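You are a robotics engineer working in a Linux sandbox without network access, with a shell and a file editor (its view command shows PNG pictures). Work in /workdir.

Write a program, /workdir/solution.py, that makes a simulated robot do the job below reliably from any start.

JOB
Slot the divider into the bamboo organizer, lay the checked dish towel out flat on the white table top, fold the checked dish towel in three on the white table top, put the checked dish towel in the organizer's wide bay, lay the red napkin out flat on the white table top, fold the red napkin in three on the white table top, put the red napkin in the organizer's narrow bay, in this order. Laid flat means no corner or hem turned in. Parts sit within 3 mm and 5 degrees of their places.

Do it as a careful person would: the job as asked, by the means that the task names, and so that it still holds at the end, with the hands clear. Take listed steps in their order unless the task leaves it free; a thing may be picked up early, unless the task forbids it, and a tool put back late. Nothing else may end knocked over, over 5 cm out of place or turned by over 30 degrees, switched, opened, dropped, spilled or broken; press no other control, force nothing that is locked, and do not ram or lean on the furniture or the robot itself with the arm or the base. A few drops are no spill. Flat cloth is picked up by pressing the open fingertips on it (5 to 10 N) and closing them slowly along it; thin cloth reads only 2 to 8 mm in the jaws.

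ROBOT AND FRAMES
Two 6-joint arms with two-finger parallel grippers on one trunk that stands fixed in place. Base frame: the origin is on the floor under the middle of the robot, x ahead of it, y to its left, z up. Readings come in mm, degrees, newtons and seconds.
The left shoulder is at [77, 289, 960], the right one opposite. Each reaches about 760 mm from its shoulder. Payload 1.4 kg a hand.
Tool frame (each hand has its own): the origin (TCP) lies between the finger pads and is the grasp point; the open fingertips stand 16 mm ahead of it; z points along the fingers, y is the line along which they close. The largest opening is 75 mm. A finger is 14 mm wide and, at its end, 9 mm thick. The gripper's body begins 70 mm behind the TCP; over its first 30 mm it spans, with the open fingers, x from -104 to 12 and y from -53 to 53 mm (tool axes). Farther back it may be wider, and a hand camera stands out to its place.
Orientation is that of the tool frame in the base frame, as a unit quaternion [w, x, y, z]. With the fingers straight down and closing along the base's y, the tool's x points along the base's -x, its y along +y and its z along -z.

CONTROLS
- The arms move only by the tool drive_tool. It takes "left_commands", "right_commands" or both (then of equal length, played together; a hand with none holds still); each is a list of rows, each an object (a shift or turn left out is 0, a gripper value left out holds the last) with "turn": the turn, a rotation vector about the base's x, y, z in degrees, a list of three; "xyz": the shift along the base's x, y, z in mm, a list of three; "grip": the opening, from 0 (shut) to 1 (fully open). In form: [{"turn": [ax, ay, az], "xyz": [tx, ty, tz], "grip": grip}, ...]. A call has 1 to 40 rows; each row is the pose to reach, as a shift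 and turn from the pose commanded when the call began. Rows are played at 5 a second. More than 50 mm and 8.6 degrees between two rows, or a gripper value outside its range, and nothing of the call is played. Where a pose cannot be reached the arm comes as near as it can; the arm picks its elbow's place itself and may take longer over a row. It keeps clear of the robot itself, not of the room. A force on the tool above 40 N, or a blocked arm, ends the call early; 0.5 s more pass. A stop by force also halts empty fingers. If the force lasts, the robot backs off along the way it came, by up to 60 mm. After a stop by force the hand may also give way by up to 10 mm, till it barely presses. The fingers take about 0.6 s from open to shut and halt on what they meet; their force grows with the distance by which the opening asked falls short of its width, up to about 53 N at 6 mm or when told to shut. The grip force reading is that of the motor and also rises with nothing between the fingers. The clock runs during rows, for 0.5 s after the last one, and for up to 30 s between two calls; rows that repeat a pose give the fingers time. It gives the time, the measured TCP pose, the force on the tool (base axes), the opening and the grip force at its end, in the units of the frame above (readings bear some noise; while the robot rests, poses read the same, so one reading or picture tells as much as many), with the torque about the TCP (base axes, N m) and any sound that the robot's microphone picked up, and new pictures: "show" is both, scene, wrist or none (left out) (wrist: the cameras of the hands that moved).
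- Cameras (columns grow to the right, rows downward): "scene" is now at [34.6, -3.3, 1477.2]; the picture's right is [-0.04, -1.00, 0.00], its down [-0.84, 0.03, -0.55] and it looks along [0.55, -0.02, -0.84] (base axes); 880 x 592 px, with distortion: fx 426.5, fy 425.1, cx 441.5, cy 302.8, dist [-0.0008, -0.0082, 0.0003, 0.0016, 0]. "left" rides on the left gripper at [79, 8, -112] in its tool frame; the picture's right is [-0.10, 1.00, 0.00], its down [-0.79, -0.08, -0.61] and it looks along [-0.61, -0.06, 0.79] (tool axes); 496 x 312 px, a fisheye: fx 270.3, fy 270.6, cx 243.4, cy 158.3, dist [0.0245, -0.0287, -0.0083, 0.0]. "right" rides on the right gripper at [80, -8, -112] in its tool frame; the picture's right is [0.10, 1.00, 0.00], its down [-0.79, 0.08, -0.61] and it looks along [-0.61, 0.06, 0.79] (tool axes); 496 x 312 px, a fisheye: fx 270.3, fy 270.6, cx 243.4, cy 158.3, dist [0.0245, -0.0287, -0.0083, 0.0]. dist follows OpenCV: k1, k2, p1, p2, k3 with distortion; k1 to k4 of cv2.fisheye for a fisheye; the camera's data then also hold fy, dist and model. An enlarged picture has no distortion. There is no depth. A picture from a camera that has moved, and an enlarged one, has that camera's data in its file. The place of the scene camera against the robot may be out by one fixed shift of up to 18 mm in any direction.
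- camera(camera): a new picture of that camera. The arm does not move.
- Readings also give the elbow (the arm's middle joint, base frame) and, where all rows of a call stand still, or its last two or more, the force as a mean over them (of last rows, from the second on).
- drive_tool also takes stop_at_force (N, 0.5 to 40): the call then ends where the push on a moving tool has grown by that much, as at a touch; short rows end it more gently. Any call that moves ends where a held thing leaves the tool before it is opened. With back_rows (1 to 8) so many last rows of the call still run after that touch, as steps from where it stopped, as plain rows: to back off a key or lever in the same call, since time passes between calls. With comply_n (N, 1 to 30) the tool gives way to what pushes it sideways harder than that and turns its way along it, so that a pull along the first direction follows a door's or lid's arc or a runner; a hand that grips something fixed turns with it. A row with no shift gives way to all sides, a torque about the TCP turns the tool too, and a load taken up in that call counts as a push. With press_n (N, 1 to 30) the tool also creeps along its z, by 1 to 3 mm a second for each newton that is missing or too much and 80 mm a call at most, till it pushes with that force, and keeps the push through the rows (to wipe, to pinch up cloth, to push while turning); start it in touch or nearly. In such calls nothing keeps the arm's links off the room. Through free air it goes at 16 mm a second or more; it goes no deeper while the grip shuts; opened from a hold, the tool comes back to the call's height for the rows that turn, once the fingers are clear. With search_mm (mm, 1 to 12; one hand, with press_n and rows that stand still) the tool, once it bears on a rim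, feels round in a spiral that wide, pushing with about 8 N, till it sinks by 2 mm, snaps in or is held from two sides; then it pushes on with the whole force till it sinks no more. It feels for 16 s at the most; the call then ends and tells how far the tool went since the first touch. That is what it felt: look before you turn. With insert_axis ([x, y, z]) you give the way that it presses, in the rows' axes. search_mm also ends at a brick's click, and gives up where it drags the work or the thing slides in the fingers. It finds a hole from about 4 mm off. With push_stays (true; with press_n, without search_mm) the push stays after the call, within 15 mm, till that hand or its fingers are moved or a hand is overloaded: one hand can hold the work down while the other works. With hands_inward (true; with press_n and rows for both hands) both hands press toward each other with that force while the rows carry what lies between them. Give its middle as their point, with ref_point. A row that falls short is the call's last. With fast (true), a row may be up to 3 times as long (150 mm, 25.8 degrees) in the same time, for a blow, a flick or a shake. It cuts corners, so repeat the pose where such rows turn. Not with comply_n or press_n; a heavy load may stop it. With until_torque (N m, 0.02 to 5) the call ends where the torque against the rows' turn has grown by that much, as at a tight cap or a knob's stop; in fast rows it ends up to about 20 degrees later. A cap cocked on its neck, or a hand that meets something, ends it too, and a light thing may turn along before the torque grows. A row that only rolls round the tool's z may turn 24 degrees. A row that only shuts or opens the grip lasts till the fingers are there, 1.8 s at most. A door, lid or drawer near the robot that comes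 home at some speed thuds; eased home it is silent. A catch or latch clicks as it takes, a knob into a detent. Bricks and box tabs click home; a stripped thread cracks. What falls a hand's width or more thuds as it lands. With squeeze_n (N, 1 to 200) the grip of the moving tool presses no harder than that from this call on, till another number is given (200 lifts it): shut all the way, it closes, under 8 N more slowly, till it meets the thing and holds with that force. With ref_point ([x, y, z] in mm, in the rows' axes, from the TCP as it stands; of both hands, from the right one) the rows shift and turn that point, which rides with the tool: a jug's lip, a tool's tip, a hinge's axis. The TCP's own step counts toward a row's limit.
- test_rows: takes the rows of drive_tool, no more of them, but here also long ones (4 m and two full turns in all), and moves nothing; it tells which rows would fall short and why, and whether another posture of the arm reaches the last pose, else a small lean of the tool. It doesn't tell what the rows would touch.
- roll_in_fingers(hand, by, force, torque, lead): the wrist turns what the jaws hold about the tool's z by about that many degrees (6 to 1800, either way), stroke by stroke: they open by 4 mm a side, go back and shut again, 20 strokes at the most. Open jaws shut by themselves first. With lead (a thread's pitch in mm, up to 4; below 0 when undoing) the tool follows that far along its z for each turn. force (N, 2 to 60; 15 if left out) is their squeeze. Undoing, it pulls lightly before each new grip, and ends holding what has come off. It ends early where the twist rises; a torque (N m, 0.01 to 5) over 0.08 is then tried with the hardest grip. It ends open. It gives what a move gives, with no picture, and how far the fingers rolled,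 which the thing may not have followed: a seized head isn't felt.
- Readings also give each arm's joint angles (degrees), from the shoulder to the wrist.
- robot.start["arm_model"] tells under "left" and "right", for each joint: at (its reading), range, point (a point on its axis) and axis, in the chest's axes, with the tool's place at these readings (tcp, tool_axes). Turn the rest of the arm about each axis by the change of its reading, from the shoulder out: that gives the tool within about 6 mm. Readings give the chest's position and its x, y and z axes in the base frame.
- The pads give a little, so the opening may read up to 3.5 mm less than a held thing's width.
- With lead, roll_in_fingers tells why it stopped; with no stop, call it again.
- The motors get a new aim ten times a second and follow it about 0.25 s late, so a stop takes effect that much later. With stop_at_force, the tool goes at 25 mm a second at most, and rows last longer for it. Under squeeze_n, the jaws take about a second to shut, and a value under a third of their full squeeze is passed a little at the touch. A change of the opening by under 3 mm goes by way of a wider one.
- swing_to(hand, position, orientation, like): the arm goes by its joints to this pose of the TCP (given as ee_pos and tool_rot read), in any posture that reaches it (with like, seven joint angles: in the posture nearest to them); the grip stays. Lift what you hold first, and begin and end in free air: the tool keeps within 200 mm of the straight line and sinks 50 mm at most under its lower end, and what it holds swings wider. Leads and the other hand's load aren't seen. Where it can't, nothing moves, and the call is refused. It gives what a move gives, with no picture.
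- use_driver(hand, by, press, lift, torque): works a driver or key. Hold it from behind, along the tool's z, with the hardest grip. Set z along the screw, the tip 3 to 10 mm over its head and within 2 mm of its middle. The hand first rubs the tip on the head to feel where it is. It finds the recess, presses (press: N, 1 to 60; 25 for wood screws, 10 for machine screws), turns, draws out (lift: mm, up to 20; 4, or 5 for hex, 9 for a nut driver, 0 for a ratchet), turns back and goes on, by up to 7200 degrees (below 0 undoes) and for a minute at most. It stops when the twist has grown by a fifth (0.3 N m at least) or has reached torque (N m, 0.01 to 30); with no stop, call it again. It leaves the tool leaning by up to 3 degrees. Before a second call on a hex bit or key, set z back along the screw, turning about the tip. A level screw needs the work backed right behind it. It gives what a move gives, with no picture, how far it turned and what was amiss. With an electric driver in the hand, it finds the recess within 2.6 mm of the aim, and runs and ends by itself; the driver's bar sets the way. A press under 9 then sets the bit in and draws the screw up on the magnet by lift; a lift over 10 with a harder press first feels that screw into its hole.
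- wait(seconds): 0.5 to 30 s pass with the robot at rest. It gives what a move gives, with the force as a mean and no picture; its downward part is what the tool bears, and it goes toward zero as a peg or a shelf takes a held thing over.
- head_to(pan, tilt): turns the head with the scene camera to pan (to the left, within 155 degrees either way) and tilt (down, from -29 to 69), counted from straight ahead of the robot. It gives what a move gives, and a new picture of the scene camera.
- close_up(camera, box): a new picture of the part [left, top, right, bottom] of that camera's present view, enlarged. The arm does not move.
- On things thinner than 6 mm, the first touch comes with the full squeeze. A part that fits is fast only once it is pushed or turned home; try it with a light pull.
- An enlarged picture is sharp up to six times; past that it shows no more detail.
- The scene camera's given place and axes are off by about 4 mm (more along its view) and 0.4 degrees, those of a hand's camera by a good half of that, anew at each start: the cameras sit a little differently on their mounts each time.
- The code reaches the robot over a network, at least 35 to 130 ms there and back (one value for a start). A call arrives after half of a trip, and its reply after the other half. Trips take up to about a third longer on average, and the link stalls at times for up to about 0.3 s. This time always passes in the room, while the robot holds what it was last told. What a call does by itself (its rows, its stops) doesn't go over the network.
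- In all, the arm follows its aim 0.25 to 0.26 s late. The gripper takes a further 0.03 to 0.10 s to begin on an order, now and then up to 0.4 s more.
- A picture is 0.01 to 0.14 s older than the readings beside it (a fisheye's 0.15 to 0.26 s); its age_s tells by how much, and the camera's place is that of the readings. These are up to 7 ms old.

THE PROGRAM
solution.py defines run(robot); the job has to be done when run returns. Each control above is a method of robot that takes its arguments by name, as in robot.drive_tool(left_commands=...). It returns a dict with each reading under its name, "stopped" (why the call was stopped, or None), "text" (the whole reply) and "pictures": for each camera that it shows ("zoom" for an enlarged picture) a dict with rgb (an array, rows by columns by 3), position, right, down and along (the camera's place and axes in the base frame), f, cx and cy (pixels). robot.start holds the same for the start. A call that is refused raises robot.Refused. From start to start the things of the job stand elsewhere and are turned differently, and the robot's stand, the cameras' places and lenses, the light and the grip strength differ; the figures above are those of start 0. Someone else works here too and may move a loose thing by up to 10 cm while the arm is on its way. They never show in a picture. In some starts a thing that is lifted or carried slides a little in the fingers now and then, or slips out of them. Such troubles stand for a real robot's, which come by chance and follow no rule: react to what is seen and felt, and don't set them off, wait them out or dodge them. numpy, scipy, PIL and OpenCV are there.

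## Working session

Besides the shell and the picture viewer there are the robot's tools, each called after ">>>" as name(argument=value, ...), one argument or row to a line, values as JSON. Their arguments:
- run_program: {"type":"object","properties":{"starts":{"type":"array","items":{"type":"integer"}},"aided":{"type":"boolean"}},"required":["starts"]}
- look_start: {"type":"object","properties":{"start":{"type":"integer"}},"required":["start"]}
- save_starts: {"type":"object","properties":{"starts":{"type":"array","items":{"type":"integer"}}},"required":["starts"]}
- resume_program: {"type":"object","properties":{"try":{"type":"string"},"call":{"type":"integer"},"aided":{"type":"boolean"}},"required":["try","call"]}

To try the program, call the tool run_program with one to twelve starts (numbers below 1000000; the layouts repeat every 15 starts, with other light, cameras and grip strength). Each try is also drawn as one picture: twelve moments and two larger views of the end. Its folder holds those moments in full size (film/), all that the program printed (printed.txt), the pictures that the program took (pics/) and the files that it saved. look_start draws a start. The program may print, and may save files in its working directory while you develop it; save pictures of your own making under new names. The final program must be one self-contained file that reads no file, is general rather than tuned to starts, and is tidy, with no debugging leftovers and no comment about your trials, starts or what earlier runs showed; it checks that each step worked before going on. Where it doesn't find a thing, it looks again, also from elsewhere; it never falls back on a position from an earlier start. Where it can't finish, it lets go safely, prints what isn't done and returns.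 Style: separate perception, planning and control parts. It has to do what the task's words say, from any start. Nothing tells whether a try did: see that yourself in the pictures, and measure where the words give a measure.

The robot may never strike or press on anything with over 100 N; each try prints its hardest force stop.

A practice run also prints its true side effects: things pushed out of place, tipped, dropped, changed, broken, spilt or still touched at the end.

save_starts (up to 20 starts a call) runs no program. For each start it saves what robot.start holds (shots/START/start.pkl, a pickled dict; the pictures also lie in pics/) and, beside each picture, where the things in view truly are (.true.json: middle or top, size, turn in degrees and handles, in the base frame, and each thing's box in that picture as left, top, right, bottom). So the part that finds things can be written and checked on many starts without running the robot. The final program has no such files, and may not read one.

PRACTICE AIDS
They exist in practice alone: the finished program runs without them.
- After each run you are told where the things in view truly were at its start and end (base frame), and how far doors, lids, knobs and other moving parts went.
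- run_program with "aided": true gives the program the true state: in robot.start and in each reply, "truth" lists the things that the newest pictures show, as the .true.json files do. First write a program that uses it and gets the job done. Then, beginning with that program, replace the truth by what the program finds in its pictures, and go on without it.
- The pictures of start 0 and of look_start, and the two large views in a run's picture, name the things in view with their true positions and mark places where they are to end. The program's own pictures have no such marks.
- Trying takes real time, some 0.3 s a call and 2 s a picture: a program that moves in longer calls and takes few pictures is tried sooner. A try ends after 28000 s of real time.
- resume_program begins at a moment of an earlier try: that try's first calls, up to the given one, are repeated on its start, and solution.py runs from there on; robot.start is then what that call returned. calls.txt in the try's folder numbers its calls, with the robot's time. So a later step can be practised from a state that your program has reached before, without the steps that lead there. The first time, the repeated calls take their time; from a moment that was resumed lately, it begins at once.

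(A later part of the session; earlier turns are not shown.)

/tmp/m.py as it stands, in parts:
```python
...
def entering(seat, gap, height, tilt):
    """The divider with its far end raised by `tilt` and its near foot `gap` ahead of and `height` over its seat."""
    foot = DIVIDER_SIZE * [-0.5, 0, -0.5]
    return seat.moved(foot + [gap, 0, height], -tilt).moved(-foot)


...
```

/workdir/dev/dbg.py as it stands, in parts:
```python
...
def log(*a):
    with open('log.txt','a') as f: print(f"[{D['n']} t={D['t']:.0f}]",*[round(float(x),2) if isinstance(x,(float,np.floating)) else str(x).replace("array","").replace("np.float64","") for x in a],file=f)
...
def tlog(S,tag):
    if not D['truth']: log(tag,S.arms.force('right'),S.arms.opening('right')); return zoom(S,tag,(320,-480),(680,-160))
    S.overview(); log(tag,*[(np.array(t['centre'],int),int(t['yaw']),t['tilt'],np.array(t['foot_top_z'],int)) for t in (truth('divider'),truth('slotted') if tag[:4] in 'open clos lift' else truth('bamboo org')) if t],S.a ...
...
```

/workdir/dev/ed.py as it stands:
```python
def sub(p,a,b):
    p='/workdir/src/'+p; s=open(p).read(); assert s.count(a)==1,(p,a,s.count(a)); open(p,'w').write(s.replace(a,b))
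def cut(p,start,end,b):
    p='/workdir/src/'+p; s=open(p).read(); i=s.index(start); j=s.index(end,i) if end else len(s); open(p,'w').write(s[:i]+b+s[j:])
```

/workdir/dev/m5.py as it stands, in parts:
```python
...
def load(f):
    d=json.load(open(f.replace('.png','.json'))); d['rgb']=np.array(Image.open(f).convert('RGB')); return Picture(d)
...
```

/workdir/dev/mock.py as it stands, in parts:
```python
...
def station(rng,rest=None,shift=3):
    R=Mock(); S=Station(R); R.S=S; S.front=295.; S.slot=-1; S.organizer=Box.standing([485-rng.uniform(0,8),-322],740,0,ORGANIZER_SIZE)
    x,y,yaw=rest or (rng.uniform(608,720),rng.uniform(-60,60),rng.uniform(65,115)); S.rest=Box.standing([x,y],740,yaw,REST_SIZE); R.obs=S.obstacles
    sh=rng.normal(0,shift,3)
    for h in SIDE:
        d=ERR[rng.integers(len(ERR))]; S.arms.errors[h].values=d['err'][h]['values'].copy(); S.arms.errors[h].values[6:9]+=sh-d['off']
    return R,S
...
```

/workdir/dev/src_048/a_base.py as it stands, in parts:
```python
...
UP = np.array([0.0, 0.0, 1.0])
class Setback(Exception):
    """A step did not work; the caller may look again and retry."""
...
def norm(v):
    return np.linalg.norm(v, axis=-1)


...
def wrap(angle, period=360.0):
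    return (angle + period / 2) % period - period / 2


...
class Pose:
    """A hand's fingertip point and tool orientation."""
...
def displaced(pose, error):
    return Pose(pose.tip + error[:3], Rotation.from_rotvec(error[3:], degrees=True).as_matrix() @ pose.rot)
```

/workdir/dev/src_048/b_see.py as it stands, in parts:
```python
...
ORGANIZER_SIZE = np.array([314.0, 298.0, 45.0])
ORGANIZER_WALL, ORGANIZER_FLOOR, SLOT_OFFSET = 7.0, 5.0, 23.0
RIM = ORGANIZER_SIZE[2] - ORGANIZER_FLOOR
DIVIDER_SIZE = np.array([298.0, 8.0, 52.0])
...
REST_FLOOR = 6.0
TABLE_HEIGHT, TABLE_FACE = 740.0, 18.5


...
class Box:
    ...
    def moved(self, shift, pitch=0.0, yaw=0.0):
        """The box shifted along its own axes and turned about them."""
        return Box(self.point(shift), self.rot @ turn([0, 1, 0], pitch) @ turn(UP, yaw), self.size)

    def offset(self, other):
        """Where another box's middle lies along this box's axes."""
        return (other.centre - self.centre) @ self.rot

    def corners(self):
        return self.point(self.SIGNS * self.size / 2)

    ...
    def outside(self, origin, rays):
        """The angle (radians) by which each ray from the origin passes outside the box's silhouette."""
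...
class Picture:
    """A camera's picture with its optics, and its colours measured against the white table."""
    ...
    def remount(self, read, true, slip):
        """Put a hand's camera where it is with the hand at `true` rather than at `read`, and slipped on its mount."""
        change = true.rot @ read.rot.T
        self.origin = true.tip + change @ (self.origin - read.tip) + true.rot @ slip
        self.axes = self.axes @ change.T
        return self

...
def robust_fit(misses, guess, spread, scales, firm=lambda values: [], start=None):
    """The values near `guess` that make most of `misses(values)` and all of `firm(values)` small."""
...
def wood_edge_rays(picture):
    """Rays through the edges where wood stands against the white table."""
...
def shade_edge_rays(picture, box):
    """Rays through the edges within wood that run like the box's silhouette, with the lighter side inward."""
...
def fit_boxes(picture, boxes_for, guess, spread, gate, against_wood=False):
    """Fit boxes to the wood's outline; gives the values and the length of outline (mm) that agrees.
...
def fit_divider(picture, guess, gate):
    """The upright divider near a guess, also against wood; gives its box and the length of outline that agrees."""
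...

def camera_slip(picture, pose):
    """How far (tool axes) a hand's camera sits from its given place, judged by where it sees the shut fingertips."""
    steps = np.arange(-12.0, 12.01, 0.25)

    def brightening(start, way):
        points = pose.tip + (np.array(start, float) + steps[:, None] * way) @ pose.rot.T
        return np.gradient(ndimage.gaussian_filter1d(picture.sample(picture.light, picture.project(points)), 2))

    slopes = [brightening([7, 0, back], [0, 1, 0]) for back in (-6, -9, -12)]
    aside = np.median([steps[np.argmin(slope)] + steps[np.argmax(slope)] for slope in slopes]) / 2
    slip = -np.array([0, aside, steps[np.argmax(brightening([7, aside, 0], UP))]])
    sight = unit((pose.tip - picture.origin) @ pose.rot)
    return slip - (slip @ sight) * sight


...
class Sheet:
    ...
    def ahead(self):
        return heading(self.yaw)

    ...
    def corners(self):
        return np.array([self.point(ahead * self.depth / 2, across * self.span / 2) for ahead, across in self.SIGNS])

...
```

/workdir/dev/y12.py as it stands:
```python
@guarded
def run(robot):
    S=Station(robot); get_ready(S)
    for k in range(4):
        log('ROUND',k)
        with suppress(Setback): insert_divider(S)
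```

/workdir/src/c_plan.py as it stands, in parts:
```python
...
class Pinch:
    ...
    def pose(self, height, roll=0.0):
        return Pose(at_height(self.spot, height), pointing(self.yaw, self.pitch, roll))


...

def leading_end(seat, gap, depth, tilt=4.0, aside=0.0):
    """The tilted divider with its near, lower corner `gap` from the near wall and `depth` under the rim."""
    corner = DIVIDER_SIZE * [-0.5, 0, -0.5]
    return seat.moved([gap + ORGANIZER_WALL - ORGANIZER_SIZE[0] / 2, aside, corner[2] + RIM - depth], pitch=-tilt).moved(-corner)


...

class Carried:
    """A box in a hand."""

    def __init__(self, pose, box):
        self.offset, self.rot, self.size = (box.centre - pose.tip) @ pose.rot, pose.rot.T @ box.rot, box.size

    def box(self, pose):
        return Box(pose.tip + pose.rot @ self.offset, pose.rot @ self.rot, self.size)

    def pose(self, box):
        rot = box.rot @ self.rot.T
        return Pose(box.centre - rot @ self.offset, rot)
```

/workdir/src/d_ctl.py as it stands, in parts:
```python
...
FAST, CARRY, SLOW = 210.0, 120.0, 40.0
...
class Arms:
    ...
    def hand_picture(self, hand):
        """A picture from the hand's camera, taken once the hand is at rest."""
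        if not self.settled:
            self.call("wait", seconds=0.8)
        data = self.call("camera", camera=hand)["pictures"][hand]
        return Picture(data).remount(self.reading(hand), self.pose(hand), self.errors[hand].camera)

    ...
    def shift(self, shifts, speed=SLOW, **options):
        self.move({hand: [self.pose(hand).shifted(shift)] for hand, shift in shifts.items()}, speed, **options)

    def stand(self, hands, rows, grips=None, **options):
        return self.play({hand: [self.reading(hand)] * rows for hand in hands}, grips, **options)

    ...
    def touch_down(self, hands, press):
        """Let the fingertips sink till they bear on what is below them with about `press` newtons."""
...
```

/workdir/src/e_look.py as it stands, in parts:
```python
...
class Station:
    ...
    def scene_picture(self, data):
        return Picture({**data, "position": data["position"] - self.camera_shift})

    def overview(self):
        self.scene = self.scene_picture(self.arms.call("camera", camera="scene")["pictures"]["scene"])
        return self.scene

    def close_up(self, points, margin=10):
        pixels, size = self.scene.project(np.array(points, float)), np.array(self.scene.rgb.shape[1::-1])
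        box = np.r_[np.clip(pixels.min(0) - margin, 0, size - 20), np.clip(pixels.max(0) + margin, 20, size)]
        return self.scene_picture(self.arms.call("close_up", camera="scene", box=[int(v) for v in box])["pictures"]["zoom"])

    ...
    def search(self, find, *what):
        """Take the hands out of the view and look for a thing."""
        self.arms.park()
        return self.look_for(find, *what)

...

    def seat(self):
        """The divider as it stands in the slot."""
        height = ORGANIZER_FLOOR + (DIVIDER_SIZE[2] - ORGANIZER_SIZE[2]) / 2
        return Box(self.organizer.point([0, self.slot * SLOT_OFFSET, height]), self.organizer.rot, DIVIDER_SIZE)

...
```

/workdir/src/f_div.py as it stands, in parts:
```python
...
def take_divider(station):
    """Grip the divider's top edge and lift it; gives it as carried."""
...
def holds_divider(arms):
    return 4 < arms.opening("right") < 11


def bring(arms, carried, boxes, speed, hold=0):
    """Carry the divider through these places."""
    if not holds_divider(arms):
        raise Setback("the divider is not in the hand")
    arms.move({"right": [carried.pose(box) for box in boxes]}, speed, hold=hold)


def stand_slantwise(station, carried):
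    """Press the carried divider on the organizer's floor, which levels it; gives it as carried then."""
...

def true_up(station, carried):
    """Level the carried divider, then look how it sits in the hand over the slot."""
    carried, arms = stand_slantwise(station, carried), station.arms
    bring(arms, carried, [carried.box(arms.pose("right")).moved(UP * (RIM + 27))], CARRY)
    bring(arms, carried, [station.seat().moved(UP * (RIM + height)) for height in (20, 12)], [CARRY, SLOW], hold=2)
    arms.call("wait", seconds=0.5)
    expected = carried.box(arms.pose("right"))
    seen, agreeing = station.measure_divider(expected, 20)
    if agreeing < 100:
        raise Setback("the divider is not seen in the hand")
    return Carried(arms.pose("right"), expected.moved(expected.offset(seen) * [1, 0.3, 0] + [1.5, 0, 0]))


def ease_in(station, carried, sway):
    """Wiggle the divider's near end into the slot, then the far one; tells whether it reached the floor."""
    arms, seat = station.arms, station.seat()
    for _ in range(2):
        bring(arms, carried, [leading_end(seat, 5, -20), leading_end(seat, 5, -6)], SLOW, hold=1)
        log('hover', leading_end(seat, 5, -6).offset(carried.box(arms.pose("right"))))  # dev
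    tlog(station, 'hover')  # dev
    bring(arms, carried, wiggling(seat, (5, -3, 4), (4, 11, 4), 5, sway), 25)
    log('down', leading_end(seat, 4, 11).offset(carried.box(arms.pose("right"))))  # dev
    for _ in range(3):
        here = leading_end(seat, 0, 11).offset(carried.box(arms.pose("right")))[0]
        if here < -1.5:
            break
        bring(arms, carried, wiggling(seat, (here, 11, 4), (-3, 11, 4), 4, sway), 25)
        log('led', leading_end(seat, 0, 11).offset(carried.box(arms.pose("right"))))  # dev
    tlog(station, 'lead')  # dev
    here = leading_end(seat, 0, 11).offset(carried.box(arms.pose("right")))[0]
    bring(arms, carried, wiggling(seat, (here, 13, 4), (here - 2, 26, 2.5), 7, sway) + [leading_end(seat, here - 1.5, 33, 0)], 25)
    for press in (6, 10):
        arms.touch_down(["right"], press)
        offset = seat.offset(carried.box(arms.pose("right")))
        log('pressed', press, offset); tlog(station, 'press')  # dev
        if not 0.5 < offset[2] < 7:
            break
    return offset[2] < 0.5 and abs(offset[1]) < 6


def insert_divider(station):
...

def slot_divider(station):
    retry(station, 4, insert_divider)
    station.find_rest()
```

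View /workdir/dev/s.png

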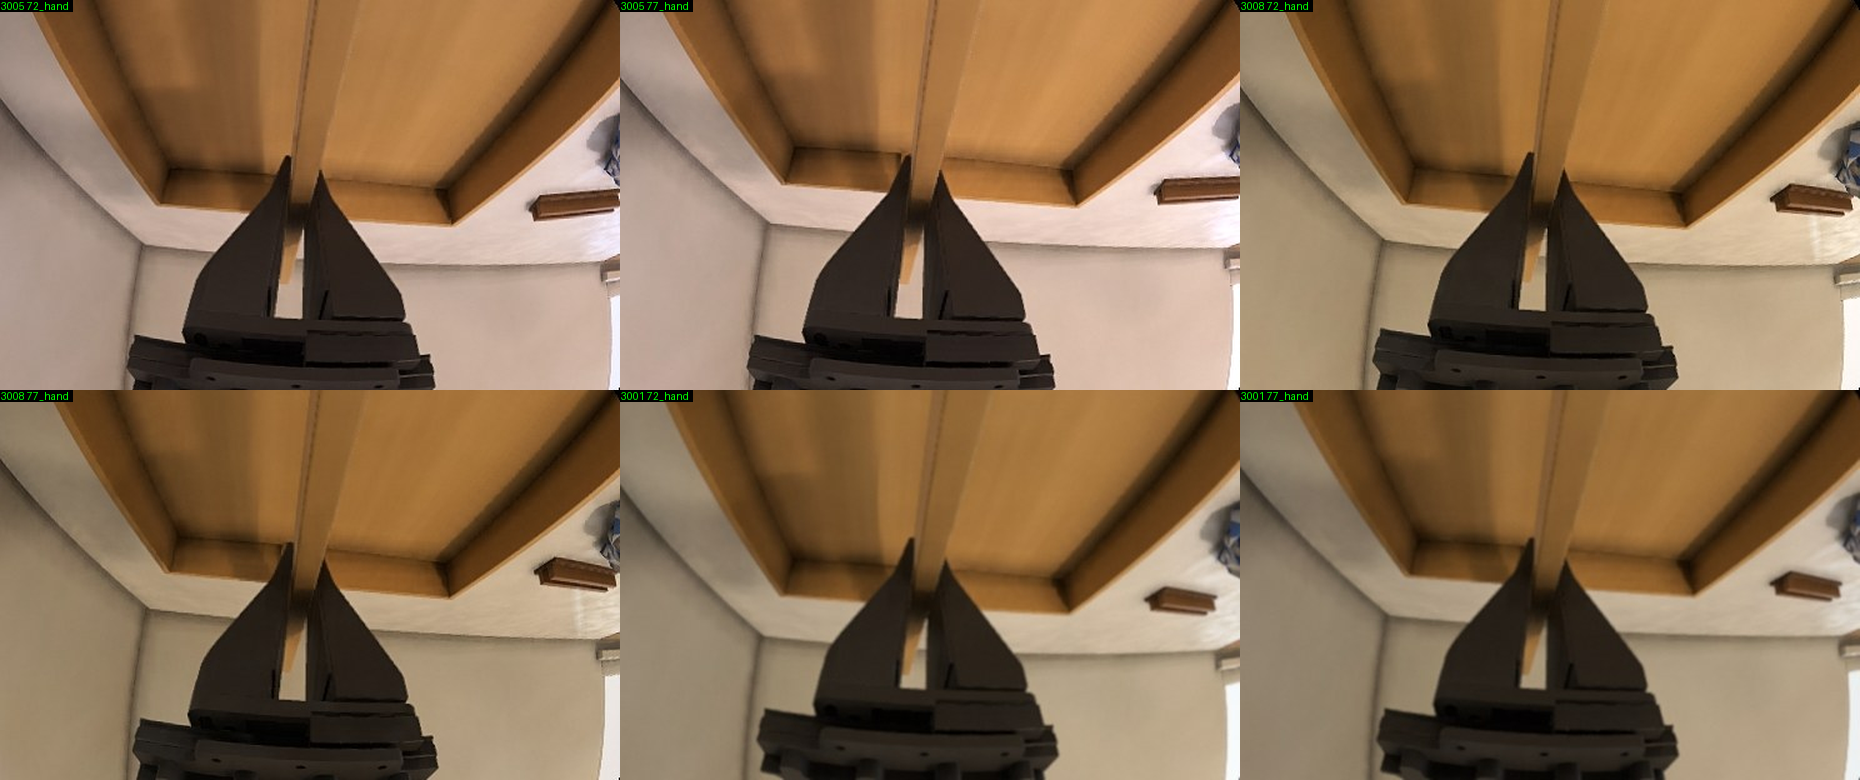

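```bash
cd /workdir && grep -l "left the tool\|not in the hand" runs/0*/log.txt | while read f; do echo $f $(grep -c "SETBACK the held\|not in the hand" $f) $(grep -m1 "left the tool\|not in the hand" $f | cut -c1-60); done; ls runs/053_start3003/ runs/053_start3003/film; cat runs/053_start3003/printed.txt | head; ls runs | wc -l
```

```text
runs/012_start1/log.txt 0 [92 t=157] ! stopped in row 4 (left hand): the held thing
runs/012_start14/log.txt 0 [94 t=126] ! stopped in row 17 (left hand): the held thin
runs/013_start12/log.txt 0 [64 t=92] ! stopped in row 3 (left hand): the held thing
runs/015_start11/log.txt 0 [42 t=62] ! stopped in row 3 (right hand): the held thing
runs/015_start12/log.txt 0 [65 t=100] ! stopped in row 3 (left hand): the held thing
runs/015_start3/log.txt 0 [42 t=61] ! stopped in row 2 (left hand): the held thing
runs/015_start4/log.txt 0 [139 t=206] ! stopped in row 3 (left hand): the held thin
runs/015_start5/log.txt 0 [213 t=318] ! stopped in row 3 (left hand): the held thin
runs/015_start7/log.txt 0 [80 t=131] ! stopped in row 3 (left hand): the held thing
runs/015_start8/log.txt 0 [81 t=129] ! stopped in row 3 (left hand): the held thing
runs/017_start12/log.txt 0 [106 t=173] ! stopped in row 4 (right hand): the held thi
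runs/018_start0/log.txt 0 [102 t=151] ! stopped in row 4 (right hand): the held thi
runs/018_start1/log.txt 0 [118 t=182] ! stopped in row 4 (right hand): the held thi
runs/018_start11/log.txt 0 [192 t=389] ! stopped in row 4 (right hand): the held thi
runs/018_start3/log.txt 0 [109 t=180] ! stopped in row 4 (left hand): the held thin
runs/018_start7/log.txt 0 [110 t=164] ! stopped in row 4 (right hand): the held thi
runs/018_start8/log.txt 0 [136 t=236] ! stopped in row 3 (left hand): the held thin
runs/019_start3/log.txt 0 [51 t=69] ! stopped in row 4 (left hand): the held thing
runs/029_start1212/log.txt 3 [34 t=56] SETBACK the divider is not in the hand
runs/029_start404/log.txt 3 [34 t=54] SETBACK the divider is not in the hand
runs/029_start808/log.txt 3 [34 t=49] SETBACK the divider is not in the hand
runs/030_start101/log.txt 1 [41 t=61] ! stopped in row 3 (right hand): the held thing
runs/030_start404/log.txt 3 [35 t=49] SETBACK the divider is not in the hand
runs/031_start202/log.txt 3 [33 t=57] SETBACK the divider is not in the hand
runs/033_start2/log.txt 0 [29 t=45] ! stopped in row 9 (right hand): the held thing
runs/033_start3/log.txt 3 [31 t=54] SETBACK the divider is not in the hand
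runs/035_start48/log.txt 1 [94 t=170] ! stopped in row 1 (right hand): the held thin
runs/038_start31/log.txt 0 [237 t=408] ! stopped in row 4 (right hand): the held thi
runs/038_start56/log.txt 1 [329 t=524] ! stopped in row 3 (right hand): the held thi
runs/043_start1/log.txt 0 [124 t=177] ! stopped in row 11 (right hand): the held th
runs/043_start26/log.txt 0 [133 t=199] ! stopped in row 8 (right hand): the held thi
runs/043_start7/log.txt 0 [137 t=199] ! stopped in row 11 (right hand): the held th
runs/046_start1/log.txt 0 [158 t=238] ! stopped in row 11 (right hand): the held th
runs/046_start31/log.txt 0 [57 t=74] ! stopped in row 2 (right hand): the held thing
runs/046_start7/log.txt 0 [166 t=249] ! stopped in row 8 (right hand): the held thi
runs/047_start2004/log.txt 0 [291 t=432] ! stopped in row 14 (right hand): the held th
runs/047_start2007/log.txt 0 [244 t=389] ! stopped in row 13 (right hand): the held th
runs/047_start2009/log.txt 0 [168 t=243] ! stopped in row 13 (right hand): the held th
runs/051_start3007/log.txt 0 [325 t=435] ! stopped in row 13 (right hand): the held th
runs/051_start3009/log.txt 0 [281 t=424] ! stopped in row 15 (right hand): the held th
runs/052_start3005/log.txt 1 [85 t=116] SETBACK the divider is not in the hand
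runs/052_start3007/log.txt 1 [164 t=232] ! stopped in row 11 (right hand): the held th
runs/053_start3002/log.txt 1 [84 t=105] ! stopped in row 5 (right hand): the held thin
runs/053_start3003/log.txt 3 [67 t=91] SETBACK the divider is not in the hand
runs/053_start3003/:
calls.txt
d001_54_div.jpg
film
film.png
log.txt
pics
printed.txt
solution.py

runs/053_start3003/film:
00_0s.png
01_4s.png
02_16s.png
03_30s.png
04_31s.png
05_36s.png
06_54s.png
07_58s.png
08_64s.png
09_69s.png
10_84s.png
11_91s.png
EXC
267
```

```bash
cd /workdir && python3 - <<'E'
import pickle
r=pickle.load(open('runs/053_start3008/recs.pkl','rb'))
for t in r[0]['ts']: print(t)
for t in r[0]['th']: print(t)
print({k:v for k,v in r[0]['scene'].items() if k!='rgb'}, r[0]['scene']['rgb'].shape)
E
sed -n '/^def robust_fit/,/^def /p' src/b_see.py; sed -n '/^def match_views/,$p' src/b_see.py
```

```text
{'name': 'bamboo divider', 'centre': [479.0, -344.0, 825.0], 'size': [298.0, 8.0, 52.0], 'yaw': -179.0, 'tilt': 0, 'foot_top_z': [799.0, 851.0]}
{'name': 'checked dish towel', 'centre': [470.0, 49.0, 759.0], 'corners': [[371.0, 108.0, 741.0], [403.0, -46.0, 741.0], [545.0, -16.0, 748.0], [517.0, 165.0, 743.0]], 'top_z': 799.0}
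{'name': 'white table top', 'top': [635.0, -22.0, 740.0], 'size': [1180.0, 680.0], 'yaw': 90.0}
{'name': "organizer's wide bay", 'top': [485.0, -260.0, 744.0], 'size': [298.0, 161.0], 'yaw': 0.0}
{'name': 'red napkin', 'centre': [466.0, 353.0, 762.0], 'corners': [[414.0, 399.0, 741.0], [418.0, 287.0, 741.0], [564.0, 294.0, 746.0], [516.0, 414.0, 753.0]], 'top_z': 804.0}
{'name': "organizer's narrow bay", 'top': [485.0, -406.0, 744.0], 'size': [298.0, 115.0], 'yaw': 0.0}
{'name': 'bamboo organizer', 'centre': [485.0, -322.0, 762.0], 'size': [314.0, 298.0, 45.0], 'yaw': 0.0, 'tilt': 0, 'foot_top_z': [740.0, 785.0]}
{'name': 'slotted rest', 'centre': [607.0, 17.0, 751.0], 'size': [140.0, 44.0, 22.0], 'yaw': -88.0, 'tilt': 0, 'foot_top_z': [740.0, 762.0]}
{'name': 'bamboo divider', 'centre': [479.0, -344.0, 825.0], 'size': [298.0, 8.0, 52.0], 'yaw': -179.0, 'tilt': 0, 'foot_top_z': [799.0, 851.0]}
{'name': 'checked dish towel', 'centre': [470.0, 49.0, 759.0], 'corners': [[371.0, 108.0, 741.0], [403.0, -46.0, 741.0], [545.0, -16.0, 748.0], [517.0, 165.0, 743.0]], 'top_z': 799.0}
{'name': 'white table top', 'top': [635.0, -22.0, 740.0], 'size': [1180.0, 680.0], 'yaw': 90.0}
{'name': "organizer's wide bay", 'top': [485.0, -260.0, 744.0], 'size': [298.0, 161.0], 'yaw': 0.0}
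{'name': 'red napkin', 'centre': [466.0, 353.0, 762.0], 'corners': [[414.0, 399.0, 741.0], [418.0, 287.0, 741.0], [564.0, 294.0, 746.0], [516.0, 414.0, 753.0]], 'top_z': 804.0}
{'name': "organizer's narrow bay", 'top': [485.0, -406.0, 744.0], 'size': [298.0, 115.0], 'yaw': 0.0}
{'name': 'bamboo organizer', 'centre': [485.0, -322.0, 762.0], 'size': [314.0, 298.0, 45.0], 'yaw': 0.0, 'tilt': 0, 'foot_top_z': [740.0, 785.0]}
{'name': 'slotted rest', 'centre': [607.0, 17.0, 751.0], 'size': [140.0, 44.0, 22.0], 'yaw': -88.0, 'tilt': 0, 'foot_top_z': [740.0, 762.0]}
{'position': array([3.5800e+01, 1.0000e-01, 1.4784e+03]), 'right': array([ 0.0015, -1.    ,  0.    ]), 'down': array([-0.8291, -0.0012, -0.5591]), 'along': array([ 5.591e-01,  8.000e-04, -8.291e-01]), 'f': 1306.0, 'cx': -111.1, 'cy': 244.4, 'age_s': 0.042} (587, 880, 3)
def robust_fit(misses, guess, spread, scales, firm=lambda values: [], start=None):
    """The values near `guess` that make most of `misses(values)` and all of `firm(values)` small."""
    guess = np.asarray(guess, float)
    values = guess if start is None else start
    for scale in scales:
        def cost(trial):
            miss = misses(trial) / scale
            return np.r_[0.5 * np.sign(miss) * np.sqrt(np.log1p(miss ** 2)), (trial - guess) / spread, firm(trial)]
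        values = optimize.least_squares(cost, values, x_scale=spread, xtol=1e-4, ftol=1e-4, max_nfev=30).x
    return values


def wood_patches(view, eye, least_radius, apart_from=None):
def match_views(sighting, picture, pose, opening, level, reach=18):
    """By how much the hand's camera sees the cloth round the fingertips shifted, and how well it matches."""
    spot, half = pose.tip[:2], 60 if sighting.cloth.checked else 100
    close = TopView(picture, np.floor(spot) - half, np.floor(spot) + half + 0.5, level)
    foreign = close.morph(close.wood | ((close.light < -1.1) & (close.dye(sighting.cloth) < 0.3)), cv2.MORPH_DILATE, 3)
    usable = close.seen & ~foreign & ~hidden_by_fingers(close.points, picture.origin, pose, opening)
    weight = (usable * np.exp(-norm(close.points[..., :2] - spot) ** 2 / (half ** 2 / 2))).astype(np.float32)
    weight /= max(weight.sum(), 1e-6)
    patch = cv2.GaussianBlur(close.dye(sighting.cloth), (0, 0), 1.5)
    patch -= np.sum(weight * patch)
    first = np.round(close.low - sighting.view.low).astype(int) - reach
    size = 2 * (half + reach) + 1
    known = cv2.warpAffine(cv2.GaussianBlur(sighting.view.dye(sighting.cloth), (0, 0), 1.5),
                           np.array([[1.0, 0, -first[1]], [0, 1.0, -first[0]]]), (size, size))
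    mean, square, joint = (cv2.matchTemplate(a, b, cv2.TM_CCORR)
                             for a, b in ((known, weight), (known ** 2, weight), (known, weight * patch)))
    likeness = joint / np.sqrt((square - mean ** 2 + 1e-3) * (np.sum(weight * patch ** 2) + 1e-3))
    shifts = reach - np.dstack(np.mgrid[:2 * reach + 1, :2 * reach + 1])
    best = np.unravel_index(np.argmax(likeness - 0.06 * (norm(shifts) / reach) ** 2), likeness.shape)
    return shifts[best].astype(float), float(likeness[best])
```

```bash
cd /workdir && cat > dev/t53.py <<'E'
import pickle,glob,sys
exec(open('/workdir/src/a_base.py').read()+open('/workdir/src/b_see.py').read()+open('/workdir/src/c_plan.py').read())
np.set_printoptions(precision=1,suppress=True,linewidth=220,sign=' ')
def fit_held(hand_picture, scene_picture, pose, divider, organizer, wood=True):
    carried=Carried(pose,divider)
    def placed(values):
        true=displaced(pose,values[:6])
        return true, carried.box(true).moved(values[6:9],*values[9:])
    eye=(hand_picture.origin-pose.tip)@pose.rot
    near=wood_edge_rays(hand_picture); near=near[np.abs(np.minimum(organizer.outside(hand_picture.origin,near),divider.outside(hand_picture.origin,near)))<0.07]@pose.rot
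    far=wood_edge_rays(scene_picture)
    far=far[organizer.outside(scene_picture.origin,far)>0.003]
    if wood: far=np.vstack([far,shade_edge_rays(scene_picture,divider)])
    far=far[np.abs(divider.outside(scene_picture.origin,far))<0.025]
    def misses(values):
        true,box=placed(values); o=true.tip+true.rot@eye; rays=near@true.rot.T
        return np.r_[250*np.minimum(organizer.outside(o,rays),box.outside(o,rays)),850*box.outside(scene_picture.origin,far)]
    v=robust_fit(misses,np.zeros(11),np.array([2,2,2,1,1,1,8,0.3,1,0.7,0.1]),(6,2,0.7))
    m=np.abs(misses(v))<1.5
    return placed(v)[1],v,m[:len(near)].sum(),m[len(near):].sum()
E=[]
for f in sorted(glob.glob('/workdir/runs/053_*/recs.pkl')):
    for r in pickle.load(open(f,'rb')):
        org=Box(**r['org']); exp=Box(**r['exp']); pose=Pose(**r['pose']); t=[t for t in r['ts'] if 'divider' in t['name']][0]
        hp=Picture(r['hand']).remount(Pose(**r['read']),pose,r['err']['camera']); sp=Picture({**r['scene'],'position':r['scene']['position']-r['shift']})
        tp=np.degrees(np.arcsin((t['foot_top_z'][1]-t['foot_top_z'][0]-52)/298))
        def err(b):
            d=org.offset(b)-(np.array(t['centre'])-[485,-322,762.5]); return np.r_[d,wrap(b.yaw-org.yaw-t['yaw'],180),np.degrees(np.arcsin(b.rot[2,0]))-(tp if r['tag']=='tilt' else 0)]
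        b0,_=fit_divider(sp,exp,20); b1,v,n1,n2=fit_held(hp,sp,pose,exp,org,False); b2,v2,m1,m2=fit_held(hp,sp,pose,exp,org)
        print(f[-13:-9],r['tag'][:3],round(tp,1),err(exp),err(b0),err(b1),n1,n2,err(b2),m2); E.append([err(exp),err(b0),err(b1),err(b2)])
print(np.mean(E,0)); print(np.std(E,0))
E
python3 dev/t53.py
```

```text
3001 lev 0.4 [-8.6  2.4 -0.3 -0.4 -0.1] [-0.4 -1.1 -0.2 -0.2 -0.2] [-4.3  1.4  3.2 -0.5 -0.3] 148 45 [-2.8  1.   3.4 -0.6 -0.9] 181
3001 til 3.5 [-8.5  0.6 -0.4 -0.3  0.3] [-11.3  -0.8  -0.5   0.1   0.3] [-3.6  1.3  3.1 -0.2  0. ] 156 56 [-20.2   1.2   2.4   0.    0.2] 144
3001 lev 0.6 [-7.8  2.4  0.1  0.2 -0.2] [-4.9  3.7  0.1  0.1 -0.2] [-2.   1.6  3.5  0.1 -0.7] 153 43 [-5.   3.7  3.  -0.2  0.8] 158
3001 til 3.3 [-8.1  0.7 -1.1 -0.2  0.5] [-0.2 -0.9 -0.6  0.6  0.4] [-2.6  1.3  2.3  0.  -0.1] 159 55 [-7.   5.5  0.5 -0.4 -1.3] 133
3004 lev 0.2 [ 1.3  1.1 -0.9  0.3 -0. ] [-0.3 -0.2 -0.9 -0.2 -0. ] [-2.5  0.4  0.7  0.1  0.1] 160 37 [-1.4  0.7  0.8 -0.3 -0.2] 179
3004 til 3.7 [ 1.5  0.1 -1.  -0.2  0.1] [-0.1 -0.7 -1.1 -0.5  0.1] [-2.   0.1  0.6 -0.3  0.2] 162 51 [-3.9  2.9 -0.2 -1.1  1.6] 125
3004 lev 0.4 [ 0.8  1.6 -0.9 -0.4 -0.3] [-1.   0.2 -0.9 -0.7 -0.3] [-2.7  1.1  0.6 -0.6 -0.3] 162 36 [-2.2  1.2  0.8 -0.8 -0.5] 175
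3004 til 3.7 [ 1.   0.1 -1.2  0.   0.1] [-0.9 -0.1 -1.4 -0.1  0.1] [-2.1  0.6  0.2 -0.2 -0.2] 163 48 [-2.   0.8  0.4 -0.3 -0.2] 173
3005 lev 0.6 [ 3.1 -0.6 -0.8  0.4  0.1] [-1.1  0.7 -0.8 -0.5  0.2] [-3.4  1.2  2.6 -0.1  0.2] 151 35 [-2.9  2.1  2.4 -0.6  0.3] 166
3005 til 4.4 [ 2.8 -1.  -0.6  0.9 -0.5] [-1.1  0.4 -0.9 -0.  -0.4] [-3.1  0.8  2.6  0.4 -0.5] 154 44 [-3.   1.9  2.4 -0.1 -0.3] 152
3005 lev 0.6 [ 3.5 -0.6 -1.3  0.4 -0.2] [-0.5 -0.3 -1.3 -0.8 -0.1] [-3.3  0.3  2.4 -0.2  0.2] 151 34 [-2.5  1.4  2.2 -0.7  0.3] 189
3005 til 4.2 [ 4.  -1.6 -1.   0.7 -0.4] [-0.3  0.2 -1.3 -0.3 -0.3] [-2.1  0.5  2.   0.3 -0.2] 154 44 [-1.8  1.8  1.9 -0.2  0.1] 181
3006 lev 0.8 [ 9.4 -1.8 -1.7  0.6  0.1] [ 0.1 -0.6 -1.8 -0.2  0.2] [-0.8  0.6 -1.6 -0.2  0.8] 159 31 [-0.9 -0.1 -1.1 -0.   0.7] 181
3006 til 4.2 [10.3 -3.3 -1.1  0.1 -0.7] [ 1.1 -1.1 -1.7 -0.6 -0.6] [ 0.5 -0.1 -1.3 -0.6  0.1] 160 43 [ 0.3 -0.5 -1.  -0.4 -0.1] 176
3006 lev 0.8 [ 9.5 -2.1 -1.3 -0.1 -0.1] [-0.2 -0.8 -1.3 -0.7  0. ] [-0.1  0.5 -1.4 -0.9  0.7] 158 32 [-0.7 -0.5 -0.8 -0.5  0.5] 185
3006 til 4.4 [10.9 -3.9 -1.   0.  -0.7] [ 1.1 -1.1 -1.7 -0.3 -0.6] [ 1.4  0.  -1.5 -0.5 -0. ] 162 43 [ 0.8 -0.7 -1.2 -0.1 -0.1] 180
3007 lev 0.2 [-4.3  0.6 -0.5 -1.2 -0. ] [-1.3  0.5 -0.5 -0.7 -0. ] [-1.9  1.   1.9 -0.7 -0.7] 154 41 [-2.8  1.8  2.  -0.9 -0.3] 178
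3007 til 3.8 [-4.  -0.6 -1.4 -1.2  0.1] [-0.6  0.2 -1.2 -0.5  0.1] [-1.5  1.1  1.4 -0.6 -0.5] 157 54 [-2.3  1.7  1.5 -0.7 -0.2] 185
3007 lev 0.4 [-4.1  0.7 -0.4 -1.1 -0.2] [-0.8  0.6 -0.4 -0.6 -0.2] [-1.6  1.   1.8 -0.5 -0.9] 154 40 [-2.1  1.8  1.7 -0.8 -0.6] 184
3007 til 3.8 [-4.  -0.4 -1.6 -1.4  0.2] [-0.4  0.1 -1.4 -0.7  0.2] [-1.4  1.   0.9 -0.8 -0.4] 159 54 [-1.9  1.4  0.9 -0.9 -0.2] 171
3008 lev 0.0 [ 4.9 -0.2 -0.6 -0.7 -0.1] [-0.5 -0.7 -0.6  0.  -0.1] [-2.8  1.3  3.1 -0.2 -0.4] 153 32 [-2.7  1.3  3.2 -0.2 -0.5] 184
3008 til 3.8 [ 5.5 -1.7 -0.7 -1.4  0.1] [ 0.3 -0.5 -1.1 -0.3  0. ] [-1.5  1.3  2.4 -0.5 -0.5] 162 46 [-1.8  1.5  2.6 -0.5 -0.4] 174
3008 lev 0.4 [ 5.6 -0.5 -0.2 -1.4 -0.4] [-0.1 -0.6 -0.2 -0.5 -0.5] [-2.5  1.4  3.6 -0.8 -0.9] 149 33 [-2.3  1.4  3.6 -0.8 -1.1] 165
3008 til 3.8 [ 5.2 -1.8 -0.9 -1.3  0.1] [-3.9  1.9 -1.6 -1.4  0.2] [-1.7  1.4  2.5 -0.4 -0.4] 160 46 [-4.4  3.8  1.9 -0.8  1.2] 159
3009 lev 0.8 [ 0.5  0.8 -0.1  0.9 -0.5] [ 0.4 -0.6 -0.1  0.6 -0.5] [-1.6  0.4  1.1  0.5 -0.5] 155 37 [-3.1  2.5  0.2  0.   0.7] 128
3009 til 3.7 [-0.2 -0.5 -0.9  0.7  0.1] [-0.1 -0.8 -0.9  0.5  0.1] [-1.3  0.1  0.1  0.3 -0. ] 160 51 [-1.   0.   0.4  0.3 -0.3] 157
3009 lev 0.8 [ 0.9  0.7 -0.2  0.4 -0.7] [ 0.8 -0.3 -0.2  0.2 -0.7] [-0.8  0.7  0.9  0.  -0.9] 154 36 [-3.2  2.8  0.2 -0.4  0.7] 155
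3009 til 3.8 [ 0.5 -0.7 -1.1  0.5  0.2] [ 0.5 -1.2 -1.1  0.6  0.2] [-0.3 -0.1 -0.2  0.2  0.1] 158 52 [-0.5 -0.4  0.2  0.4 -0.2] 162
3010 lev 0.4 [ 0.7 -0.  -0.   0.5  0. ] [-0.2 -0.4 -0.1  0.6 -0. ] [-1.6  0.5  1.1  0.3 -0.5] 156 37 [-1.4  0.5  1.4  0.3 -0.6] 182
3010 til 3.1 [ 0.8 -0.5  0.2  0.   0.4] [-0.3 -0.8  0.1  0.   0.3] [-1.8  0.1  0.7 -0.2  0.1] 162 48 [-1.2 -0.2  1.1 -0.2 -0.3] 196
3010 lev 0.4 [ 0.5  0.4 -0.2  0.5 -0.1] [-0.7 -0.2 -0.2  0.5 -0.2] [-2.   0.6  0.4  0.3 -0.3] 154 37 [-1.4  0.3  0.7  0.3 -0.6] 165
3010 til 3.3 [ 0.6 -1.4 -0.4 -0.4  0.4] [-0.6 -0.5 -0.5 -0.   0.3] [-1.2  0.3 -0.2 -0.4  0.1] 160 48 [-1.2 -0.   0.1 -0.2 -0.2] 187
[[ 1.1 -0.4 -0.7 -0.1 -0.1]
 [-0.9 -0.2 -0.8 -0.2 -0.1]
 [-1.8  0.7  1.2 -0.2 -0.2]
 [-2.8  1.3  1.2 -0.3 -0.1]]
[[ 5.2  1.4  0.5  0.7  0.3]
 [ 2.2  1.   0.5  0.5  0.3]
 [ 1.2  0.5  1.5  0.4  0.4]
 [ 3.5  1.4  1.3  0.4  0.6]]
```

```bash
cd /workdir && cat > dev/t53.py <<'E'
import pickle,glob,sys
exec(open('/workdir/src/a_base.py').read()+open('/workdir/src/b_see.py').read()+open('/workdir/src/c_plan.py').read())
np.set_printoptions(precision=1,suppress=True,linewidth=220,sign=' ')
def sideways(hp, divider, organizer, sp=(3,3,3,1,1,1)):
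    def placed(v):
        rot=Rotation.from_rotvec(v[3:],degrees=True).as_matrix()
        return Box(divider.centre+v[:3]+rot@(organizer.centre-divider.centre),rot@organizer.rot,organizer.size)
    v,ag=fit_boxes(hp,lambda v:[placed(v),divider],np.zeros(6),sp,15)
    return divider.moved([0,-v[:3]@divider.rot[:,1],0],yaw=-v[5]),ag
def along(sp,divider,organizer,spread):
    f=lambda v:[divider.moved(v[:3],*v[3:]),organizer]
    v,ag=fit_boxes(sp,f,np.zeros(5),spread,20)
    rays=wood_edge_rays(sp); b=f(v)[0]
    return b,np.sum((np.abs(b.outside(sp.origin,rays))<0.0015)&(organizer.outside(sp.origin,rays)>0.003))
E=[]
for f in sorted(glob.glob('/workdir/runs/053_*/recs.pkl')):
    for r in pickle.load(open(f,'rb')):
        org=Box(**r['org']); exp=Box(**r['exp']); pose=Pose(**r['pose']); t=[t for t in r['ts'] if 'divider' in t['name']][0]
        hp=Picture(r['hand']).remount(Pose(**r['read']),pose,r['err']['camera']); sp=Picture({**r['scene'],'position':r['scene']['position']-r['shift']})
        tp=np.degrees(np.arcsin((t['foot_top_z'][1]-t['foot_top_z'][0]-52)/298))
        def err(b):
            d=org.offset(b)-(np.array(t['centre'])-[485,-322,762.5]); y=wrap(b.yaw-org.yaw-t['yaw'],180); return np.r_[d[:2],y]
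        b1,a1=sideways(hp,exp,org); b2,a2=along(sp,b1,org,[8,0.01,0.01,0.01,0.01]); b3,a3=along(sp,b1,org,[8,0.3,0.01,0.01,0.3]); b4,a4=along(sp,exp,org,[8,1.4,0.01,0.01,0.6])
        print(f[-13:-9],r['tag'][:3],err(exp),err(b1),int(a1),err(b2),a2,err(b3),a3,err(b4),a4); E.append([err(exp),err(b1),err(b2),err(b3),err(b4)])
np.set_printoptions(precision=2);print(np.c_[np.mean(E,0),np.std(E,0)])
E
python3 dev/t53.py
```

```text
3001 lev [-8.6  2.4 -0.4] [-8.6  2.1 -0.4] 334 [-5.5  2.1 -0.4] 17 [-2.1  1.8 -1.1] 40 [-1.   0.4 -0.9] 45
3001 til [-8.5  0.6 -0.3] [-8.5  2.1 -0.1] 345 [-4.5  2.1 -0.1] 16 [-1.4  1.7 -0.8] 56 [-1.  -0.2 -0.2] 56
3001 lev [-7.8  2.4  0.2] [-7.8  2.1  0.1] 340 [-2.3  2.1  0.1] 24 [-0.6  1.9 -0.3] 43 [ 0.3  0.9 -0.1] 43
3001 til [-8.1  0.7 -0.2] [-8.1  2.   0. ] 348 [-2.9  2.   0. ] 27 [-1.   1.8 -0.5] 55 [-0.7  0.   0.1] 55
3004 lev [ 1.3  1.1  0.3] [ 1.3  1.4  0.2] 347 [-4.5  1.4  0.2] 16 [-1.2  1.1 -0.4] 37 [-0.4 -0.2 -0.2] 37
3004 til [ 1.5  0.1 -0.2] [ 1.5  0.9 -0.2] 356 [-3.5  0.9 -0.2] 15 [-0.3  0.6 -0.9] 51 [ 0.1 -0.8 -0.5] 51
3004 lev [ 0.8  1.6 -0.4] [ 0.8  1.8 -0.6] 357 [-3.9  1.8 -0.6] 17 [-1.6  1.6 -1. ] 36 [-1.2  0.5 -0.7] 36
3004 til [ 1.   0.1  0. ] [ 1.   1.  -0.1] 354 [-2.4  1.  -0.1] 42 [-1.   0.8 -0.5] 48 [-0.9 -0.2 -0.1] 48
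3005 lev [ 3.1 -0.6  0.4] [ 3.1  2.  -0. ] 317 [-4.8  2.  -0. ] 15 [-2.1  1.8 -0.5] 19 [-0.1 -1.2  0.1] 35
3005 til [ 2.8 -1.   0.9] [ 2.8  1.6  0.5] 328 [-4.1  1.7  0.5] 15 [-0.4  1.3 -0.3] 37 [ 0.1 -1.5  0.6] 44
3005 lev [ 3.5 -0.6  0.4] [ 3.5  1.6 -0.1] 316 [-5.3  1.6 -0.1] 14 [-3.6  1.4 -0.4] 14 [ 0.8 -2.1 -0.2] 34
3005 til [ 4.  -1.6  0.7] [ 4.   1.7  0.4] 321 [-3.9  1.8  0.4] 15 [-0.   1.4 -0.3] 35 [ 1.4 -1.9  0.5] 44
3006 lev [ 9.4 -1.8  0.6] [ 9.4  1.9 -0.2] 377 [-3.1  2.  -0.2] 14 [ 0.1  1.7 -0.8] 31 [ 0.9 -2.2  0.5] 31
3006 til [10.3 -3.3  0.1] [10.3  1.6 -0.6] 378 [-2.3  1.7 -0.6] 15 [ 1.8  1.3 -1.4] 39 [ 2.1 -2.8  0.1] 43
3006 lev [ 9.5 -2.1 -0.1] [ 9.4  1.7 -0.9] 376 [-2.1  1.7 -0.9] 14 [ 0.7  1.5 -1.4] 32 [ 1.3 -2.3 -0.2] 32
3006 til [10.9 -3.9  0. ] [10.9  1.6 -0.5] 385 [-1.   1.7 -0.5] 16 [ 2.2  1.3 -1.2] 43 [ 2.4 -2.8  0.3] 43
3007 lev [-4.3  0.6 -1.2] [-4.3  0.3 -0.8] 365 [-0.6  0.4 -0.8] 41 [-1.2  0.5 -0.7] 41 [-1.1  1.1 -0.9] 41
3007 til [-4.  -0.6 -1.2] [-4.   0.5 -0.6] 372 [-0.2  0.5 -0.6] 54 [-0.3  0.5 -0.6] 54 [-0.1  0.6 -0.7] 54
3007 lev [-4.1  0.7 -1.1] [-4.1  0.3 -0.6] 367 [-0.2  0.4 -0.6] 40 [-1.   0.5 -0.5] 40 [-1.   1.2 -0.8] 40
3007 til [-4.  -0.4 -1.4] [-4.   0.4 -0.8] 376 [-0.1  0.4 -0.8] 54 [-0.5  0.4 -0.7] 54 [-0.3  0.7 -0.9] 54
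3008 lev [ 4.9 -0.2 -0.7] [ 4.9  1.2 -0.3] 336 [-1.5  1.1 -0.3] 32 [-0.6  1.  -0.5] 32 [-0.1  0.3 -0.4] 32
3008 til [ 5.5 -1.7 -1.4] [ 5.5  1.3 -0.6] 356 [-0.3  1.3 -0.6] 46 [ 0.6  1.1 -0.9] 46 [ 0.9  0.1 -0.6] 46
3008 lev [ 5.6 -0.5 -1.4] [ 5.5  1.2 -0.9] 328 [-1.1  1.1 -0.9] 33 [-0.6  1.1 -1. ] 33 [-0.2  0.4 -0.9] 33
3008 til [ 5.2 -1.8 -1.3] [ 5.3  1.3 -0.6] 342 [-0.3  1.3 -0.6] 46 [ 0.5  1.2 -0.8] 46 [ 0.7  0.  -0.4] 46
3009 lev [ 0.5  0.8  0.9] [ 0.5  1.2  0.6] 364 [-2.8  1.1  0.6] 18 [-0.7  1.   0.1] 37 [-0.4 -0.4  0.6] 37
3009 til [-0.2 -0.5  0.7] [-0.2  1.   0.4] 372 [-2.5  1.   0.4] 35 [-0.6  0.7 -0. ] 51 [-0.6 -0.9  0.6] 51
3009 lev [ 0.9  0.7  0.4] [ 0.9  1.3  0.1] 362 [-1.5  1.3  0.1] 36 [-0.4  1.1 -0.2] 36 [-0.  -0.1  0.2] 36
3009 til [ 0.5 -0.7  0.5] [ 0.5  0.8  0.3] 366 [-1.2  0.8  0.3] 43 [ 0.2  0.5 -0.1] 52 [ 0.2 -1.2  0.5] 52
3010 lev [ 0.7 -0.   0.5] [ 0.7  0.4  0.3] 370 [-1.2  0.3  0.3] 37 [-1.5  0.4  0.4] 37 [-1.6 -0.1  0.6] 37
3010 til [ 0.8 -0.5  0. ] [ 0.8  0.7 -0.1] 381 [-2.6  0.7 -0.1] 48 [-1.8  0.6 -0.4] 48 [-1.8 -0.5  0.1] 48
3010 lev [ 0.5  0.4  0.5] [ 0.5  0.9  0.3] 367 [-2.3  0.9  0.3] 37 [-2.   0.9  0.2] 37 [-1.9  0.1  0.5] 37
3010 til [ 0.6 -1.4 -0.4] [ 0.6  0.8 -0.4] 379 [-1.9  0.8 -0.4] 48 [-1.5  0.7 -0.5] 48 [-1.7 -0.4  0. ] 48
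[[ 1.06 -0.35 -0.15  5.23  1.4   0.71]
 [ 1.06  1.27 -0.19  5.22  0.55  0.43]
 [-2.39  1.28 -0.19  1.55  0.55  0.43]
 [-0.69  1.09 -0.56  1.14  0.46  0.43]
 [-0.15 -0.48 -0.1   1.07  1.1   0.5 ]]
```

```bash
cd /workdir && cp -r src dev/src_052 && python3 - <<'E'
exec(open('dev/ed.py').read())
cut('b_see.py','def camera_slip','def camera_slip','''def fit_held_divider(hand_picture, scene_picture, guess, organizer):
    """Where the divider hangs over the organizer: the hand's camera tells how far aside and askew, the scene camera how far ahead."""
    def seen_from_hand(values):
        rot = Rotation.from_rotvec(values[3:], degrees=True).as_matrix()
        return [Box(guess.centre + values[:3] + rot @ (organizer.centre - guess.centre), rot @ organizer.rot, organizer.size), guess]

    values, agreeing = fit_boxes(hand_picture, seen_from_hand, np.zeros(6), [3, 3, 3, 1, 1, 1], 15)
    if agreeing > 200:
        guess = guess.moved([0, -values[:3] @ guess.rot[:, 1] - HAND_SIGHT_BIAS, 0], yaw=-values[5])
    values, _ = fit_boxes(scene_picture, lambda v: [guess.moved([v[0], v[1], 0], yaw=v[2]), organizer], np.zeros(3), [8, 0.3, 0.2], 20)
    divider = guess.moved([values[0], values[1], 0], yaw=values[2])
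    rays = wood_edge_rays(scene_picture)
    own = rays[organizer.outside(scene_picture.origin, rays) > 0.003]
    log('held', agreeing, values, np.sum(np.abs(divider.outside(scene_picture.origin, own)) < 0.0015), len(own))  # dev
    if np.sum(np.abs(divider.outside(scene_picture.origin, own)) < 0.0015) < 20:
        raise Setback("the divider is not seen in the hand")
    return divider


''')
sub('b_see.py','TABLE_HEIGHT, TABLE_FACE = 740.0, 18.5','TABLE_HEIGHT, TABLE_FACE = 740.0, 18.5\nHAND_SIGHT_BIAS = 1.2')
cut('e_look.py','    def seat(self):','    def seat(self):','''    def measure_held_divider(self, guess):
        hand_picture = self.arms.hand_picture("right")
        self.overview()
        return fit_held_divider(hand_picture, self.close_up(guess.corners(), 25), guess, self.organizer)

''')
cut('c_plan.py','def leading_end','class Carried','''def entering(seat, depth, tilt=4.5):
    """The tilted divider on its slanting way into the slot, with its near, lower corner `depth` under the rim.

    That corner enters between the ribs and meets the near wall before the far end comes down.
    """
    corner, gap = DIVIDER_SIZE * [-0.5, 0, -0.5], 3.2 - min(depth, 28) / 3.6
    return seat.moved([gap + ORGANIZER_WALL - ORGANIZER_SIZE[0] / 2, 0, corner[2] + RIM - depth], pitch=-tilt).moved(-corner)


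''')
cut('f_div.py','def true_up','def slot_divider','''def true_up(station, carried):
    """Level the carried divider, then look how it hangs over the slot."""
    carried, arms = stand_slantwise(station, carried), station.arms
    bring(arms, carried, [carried.box(arms.pose("right")).moved(UP * (RIM + 27))], CARRY)
    bring(arms, carried, [entering(station.seat(), depth) for depth in (-32, -12)], [CARRY, SLOW], hold=2)
    seen = station.measure_held_divider(carried.box(arms.pose("right")))
    log('trued', carried.box(arms.pose("right")).offset(seen), seen.yaw - carried.box(arms.pose("right")).yaw)  # dev
    return Carried(arms.pose("right"), seen)


def ease_in(station, carried, aside):
    """Lead the divider's near end into the slot and let the far end follow; tells whether it reached the floor."""
    arms, seat = station.arms, station.seat().moved([0, aside, 0])
    for _ in range(4):
        bring(arms, carried, [entering(seat, -30), entering(seat, -7)], SLOW, hold=2)
        log('hover', entering(seat, -7).offset(carried.box(arms.pose("right"))))  # dev
        if norm(entering(seat, -7).offset(carried.box(arms.pose("right")))[:2]) < 1.2:
            break
    tlog(station, 'hover')  # dev
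    bring(arms, carried, [entering(seat, 28), entering(seat, 31, 0)], 20)
    log('down', entering(seat, 31, 0).offset(carried.box(arms.pose("right"))))  # dev
    for press in (6, 10):
        arms.touch_down(["right"], press)
        offset = seat.offset(carried.box(arms.pose("right")))
        log('pressed', press, offset); tlog(station, 'press')  # dev
        if not 0.5 < offset[2] < 7:
            break
    return offset[2] < 5 and abs(offset[1]) < 6


def insert_divider(station):
    """Take the divider and seat it in the organizer's slot."""
    arms, carried = station.arms, take_divider(station)
    for aside in (0, 0, -2, 2):
        try:
            carried = true_up(station, carried)
            if ease_in(station, carried, aside):
                break
        except Setback:
            if not holds_divider(arms):
                raise
        arms.shift({"right": UP * max(station.level + 125 - arms.pose("right").tip[2], 0)}, 25)
    else:
        stand_slantwise(station, carried)
    arms.stand(["right"], 2, {"right": 30})
    arms.shift({"right": UP * 50}, 80)
    station.search(station.check_seated)


''')
E
cat dev/ed.py; grep -n "^def \|^class " src/f_div.py; grep -n "def camera_slip\|def fit_held" src/b_see.py; grep -n "def seat\|def measure" src/e_look.py; dev/mk.sh dbg.py y12.py
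```

```text
def sub(p,a,b):
    p='/workdir/src/'+p; s=open(p).read(); assert s.count(a)==1,(p,a,s.count(a)); open(p,'w').write(s.replace(a,b))
def cut(p,start,end,b):
    p='/workdir/src/'+p; s=open(p).read(); i=s.index(start); j=s.index(end,i) if end else len(s); open(p,'w').write(s[:i]+b+s[j:])
7:def calibrate(station, hand):
34:def get_ready(station):
41:def take_divider(station):
74:def holds_divider(arms):
78:def bring(arms, carried, boxes, speed, hold=0):
85:def stand_slantwise(station, carried):
101:def true_up(station, carried):
111:def ease_in(station, carried, aside):
131:def insert_divider(station):
150:def slot_divider(station):
284:def fit_held_divider(hand_picture, scene_picture, guess, organizer):
303:def camera_slip(picture, pose):
136:    def measure_divider(self, guess, gate):
140:    def measure_held_divider(self, guess):
145:    def seat(self):
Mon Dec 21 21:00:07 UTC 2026
```

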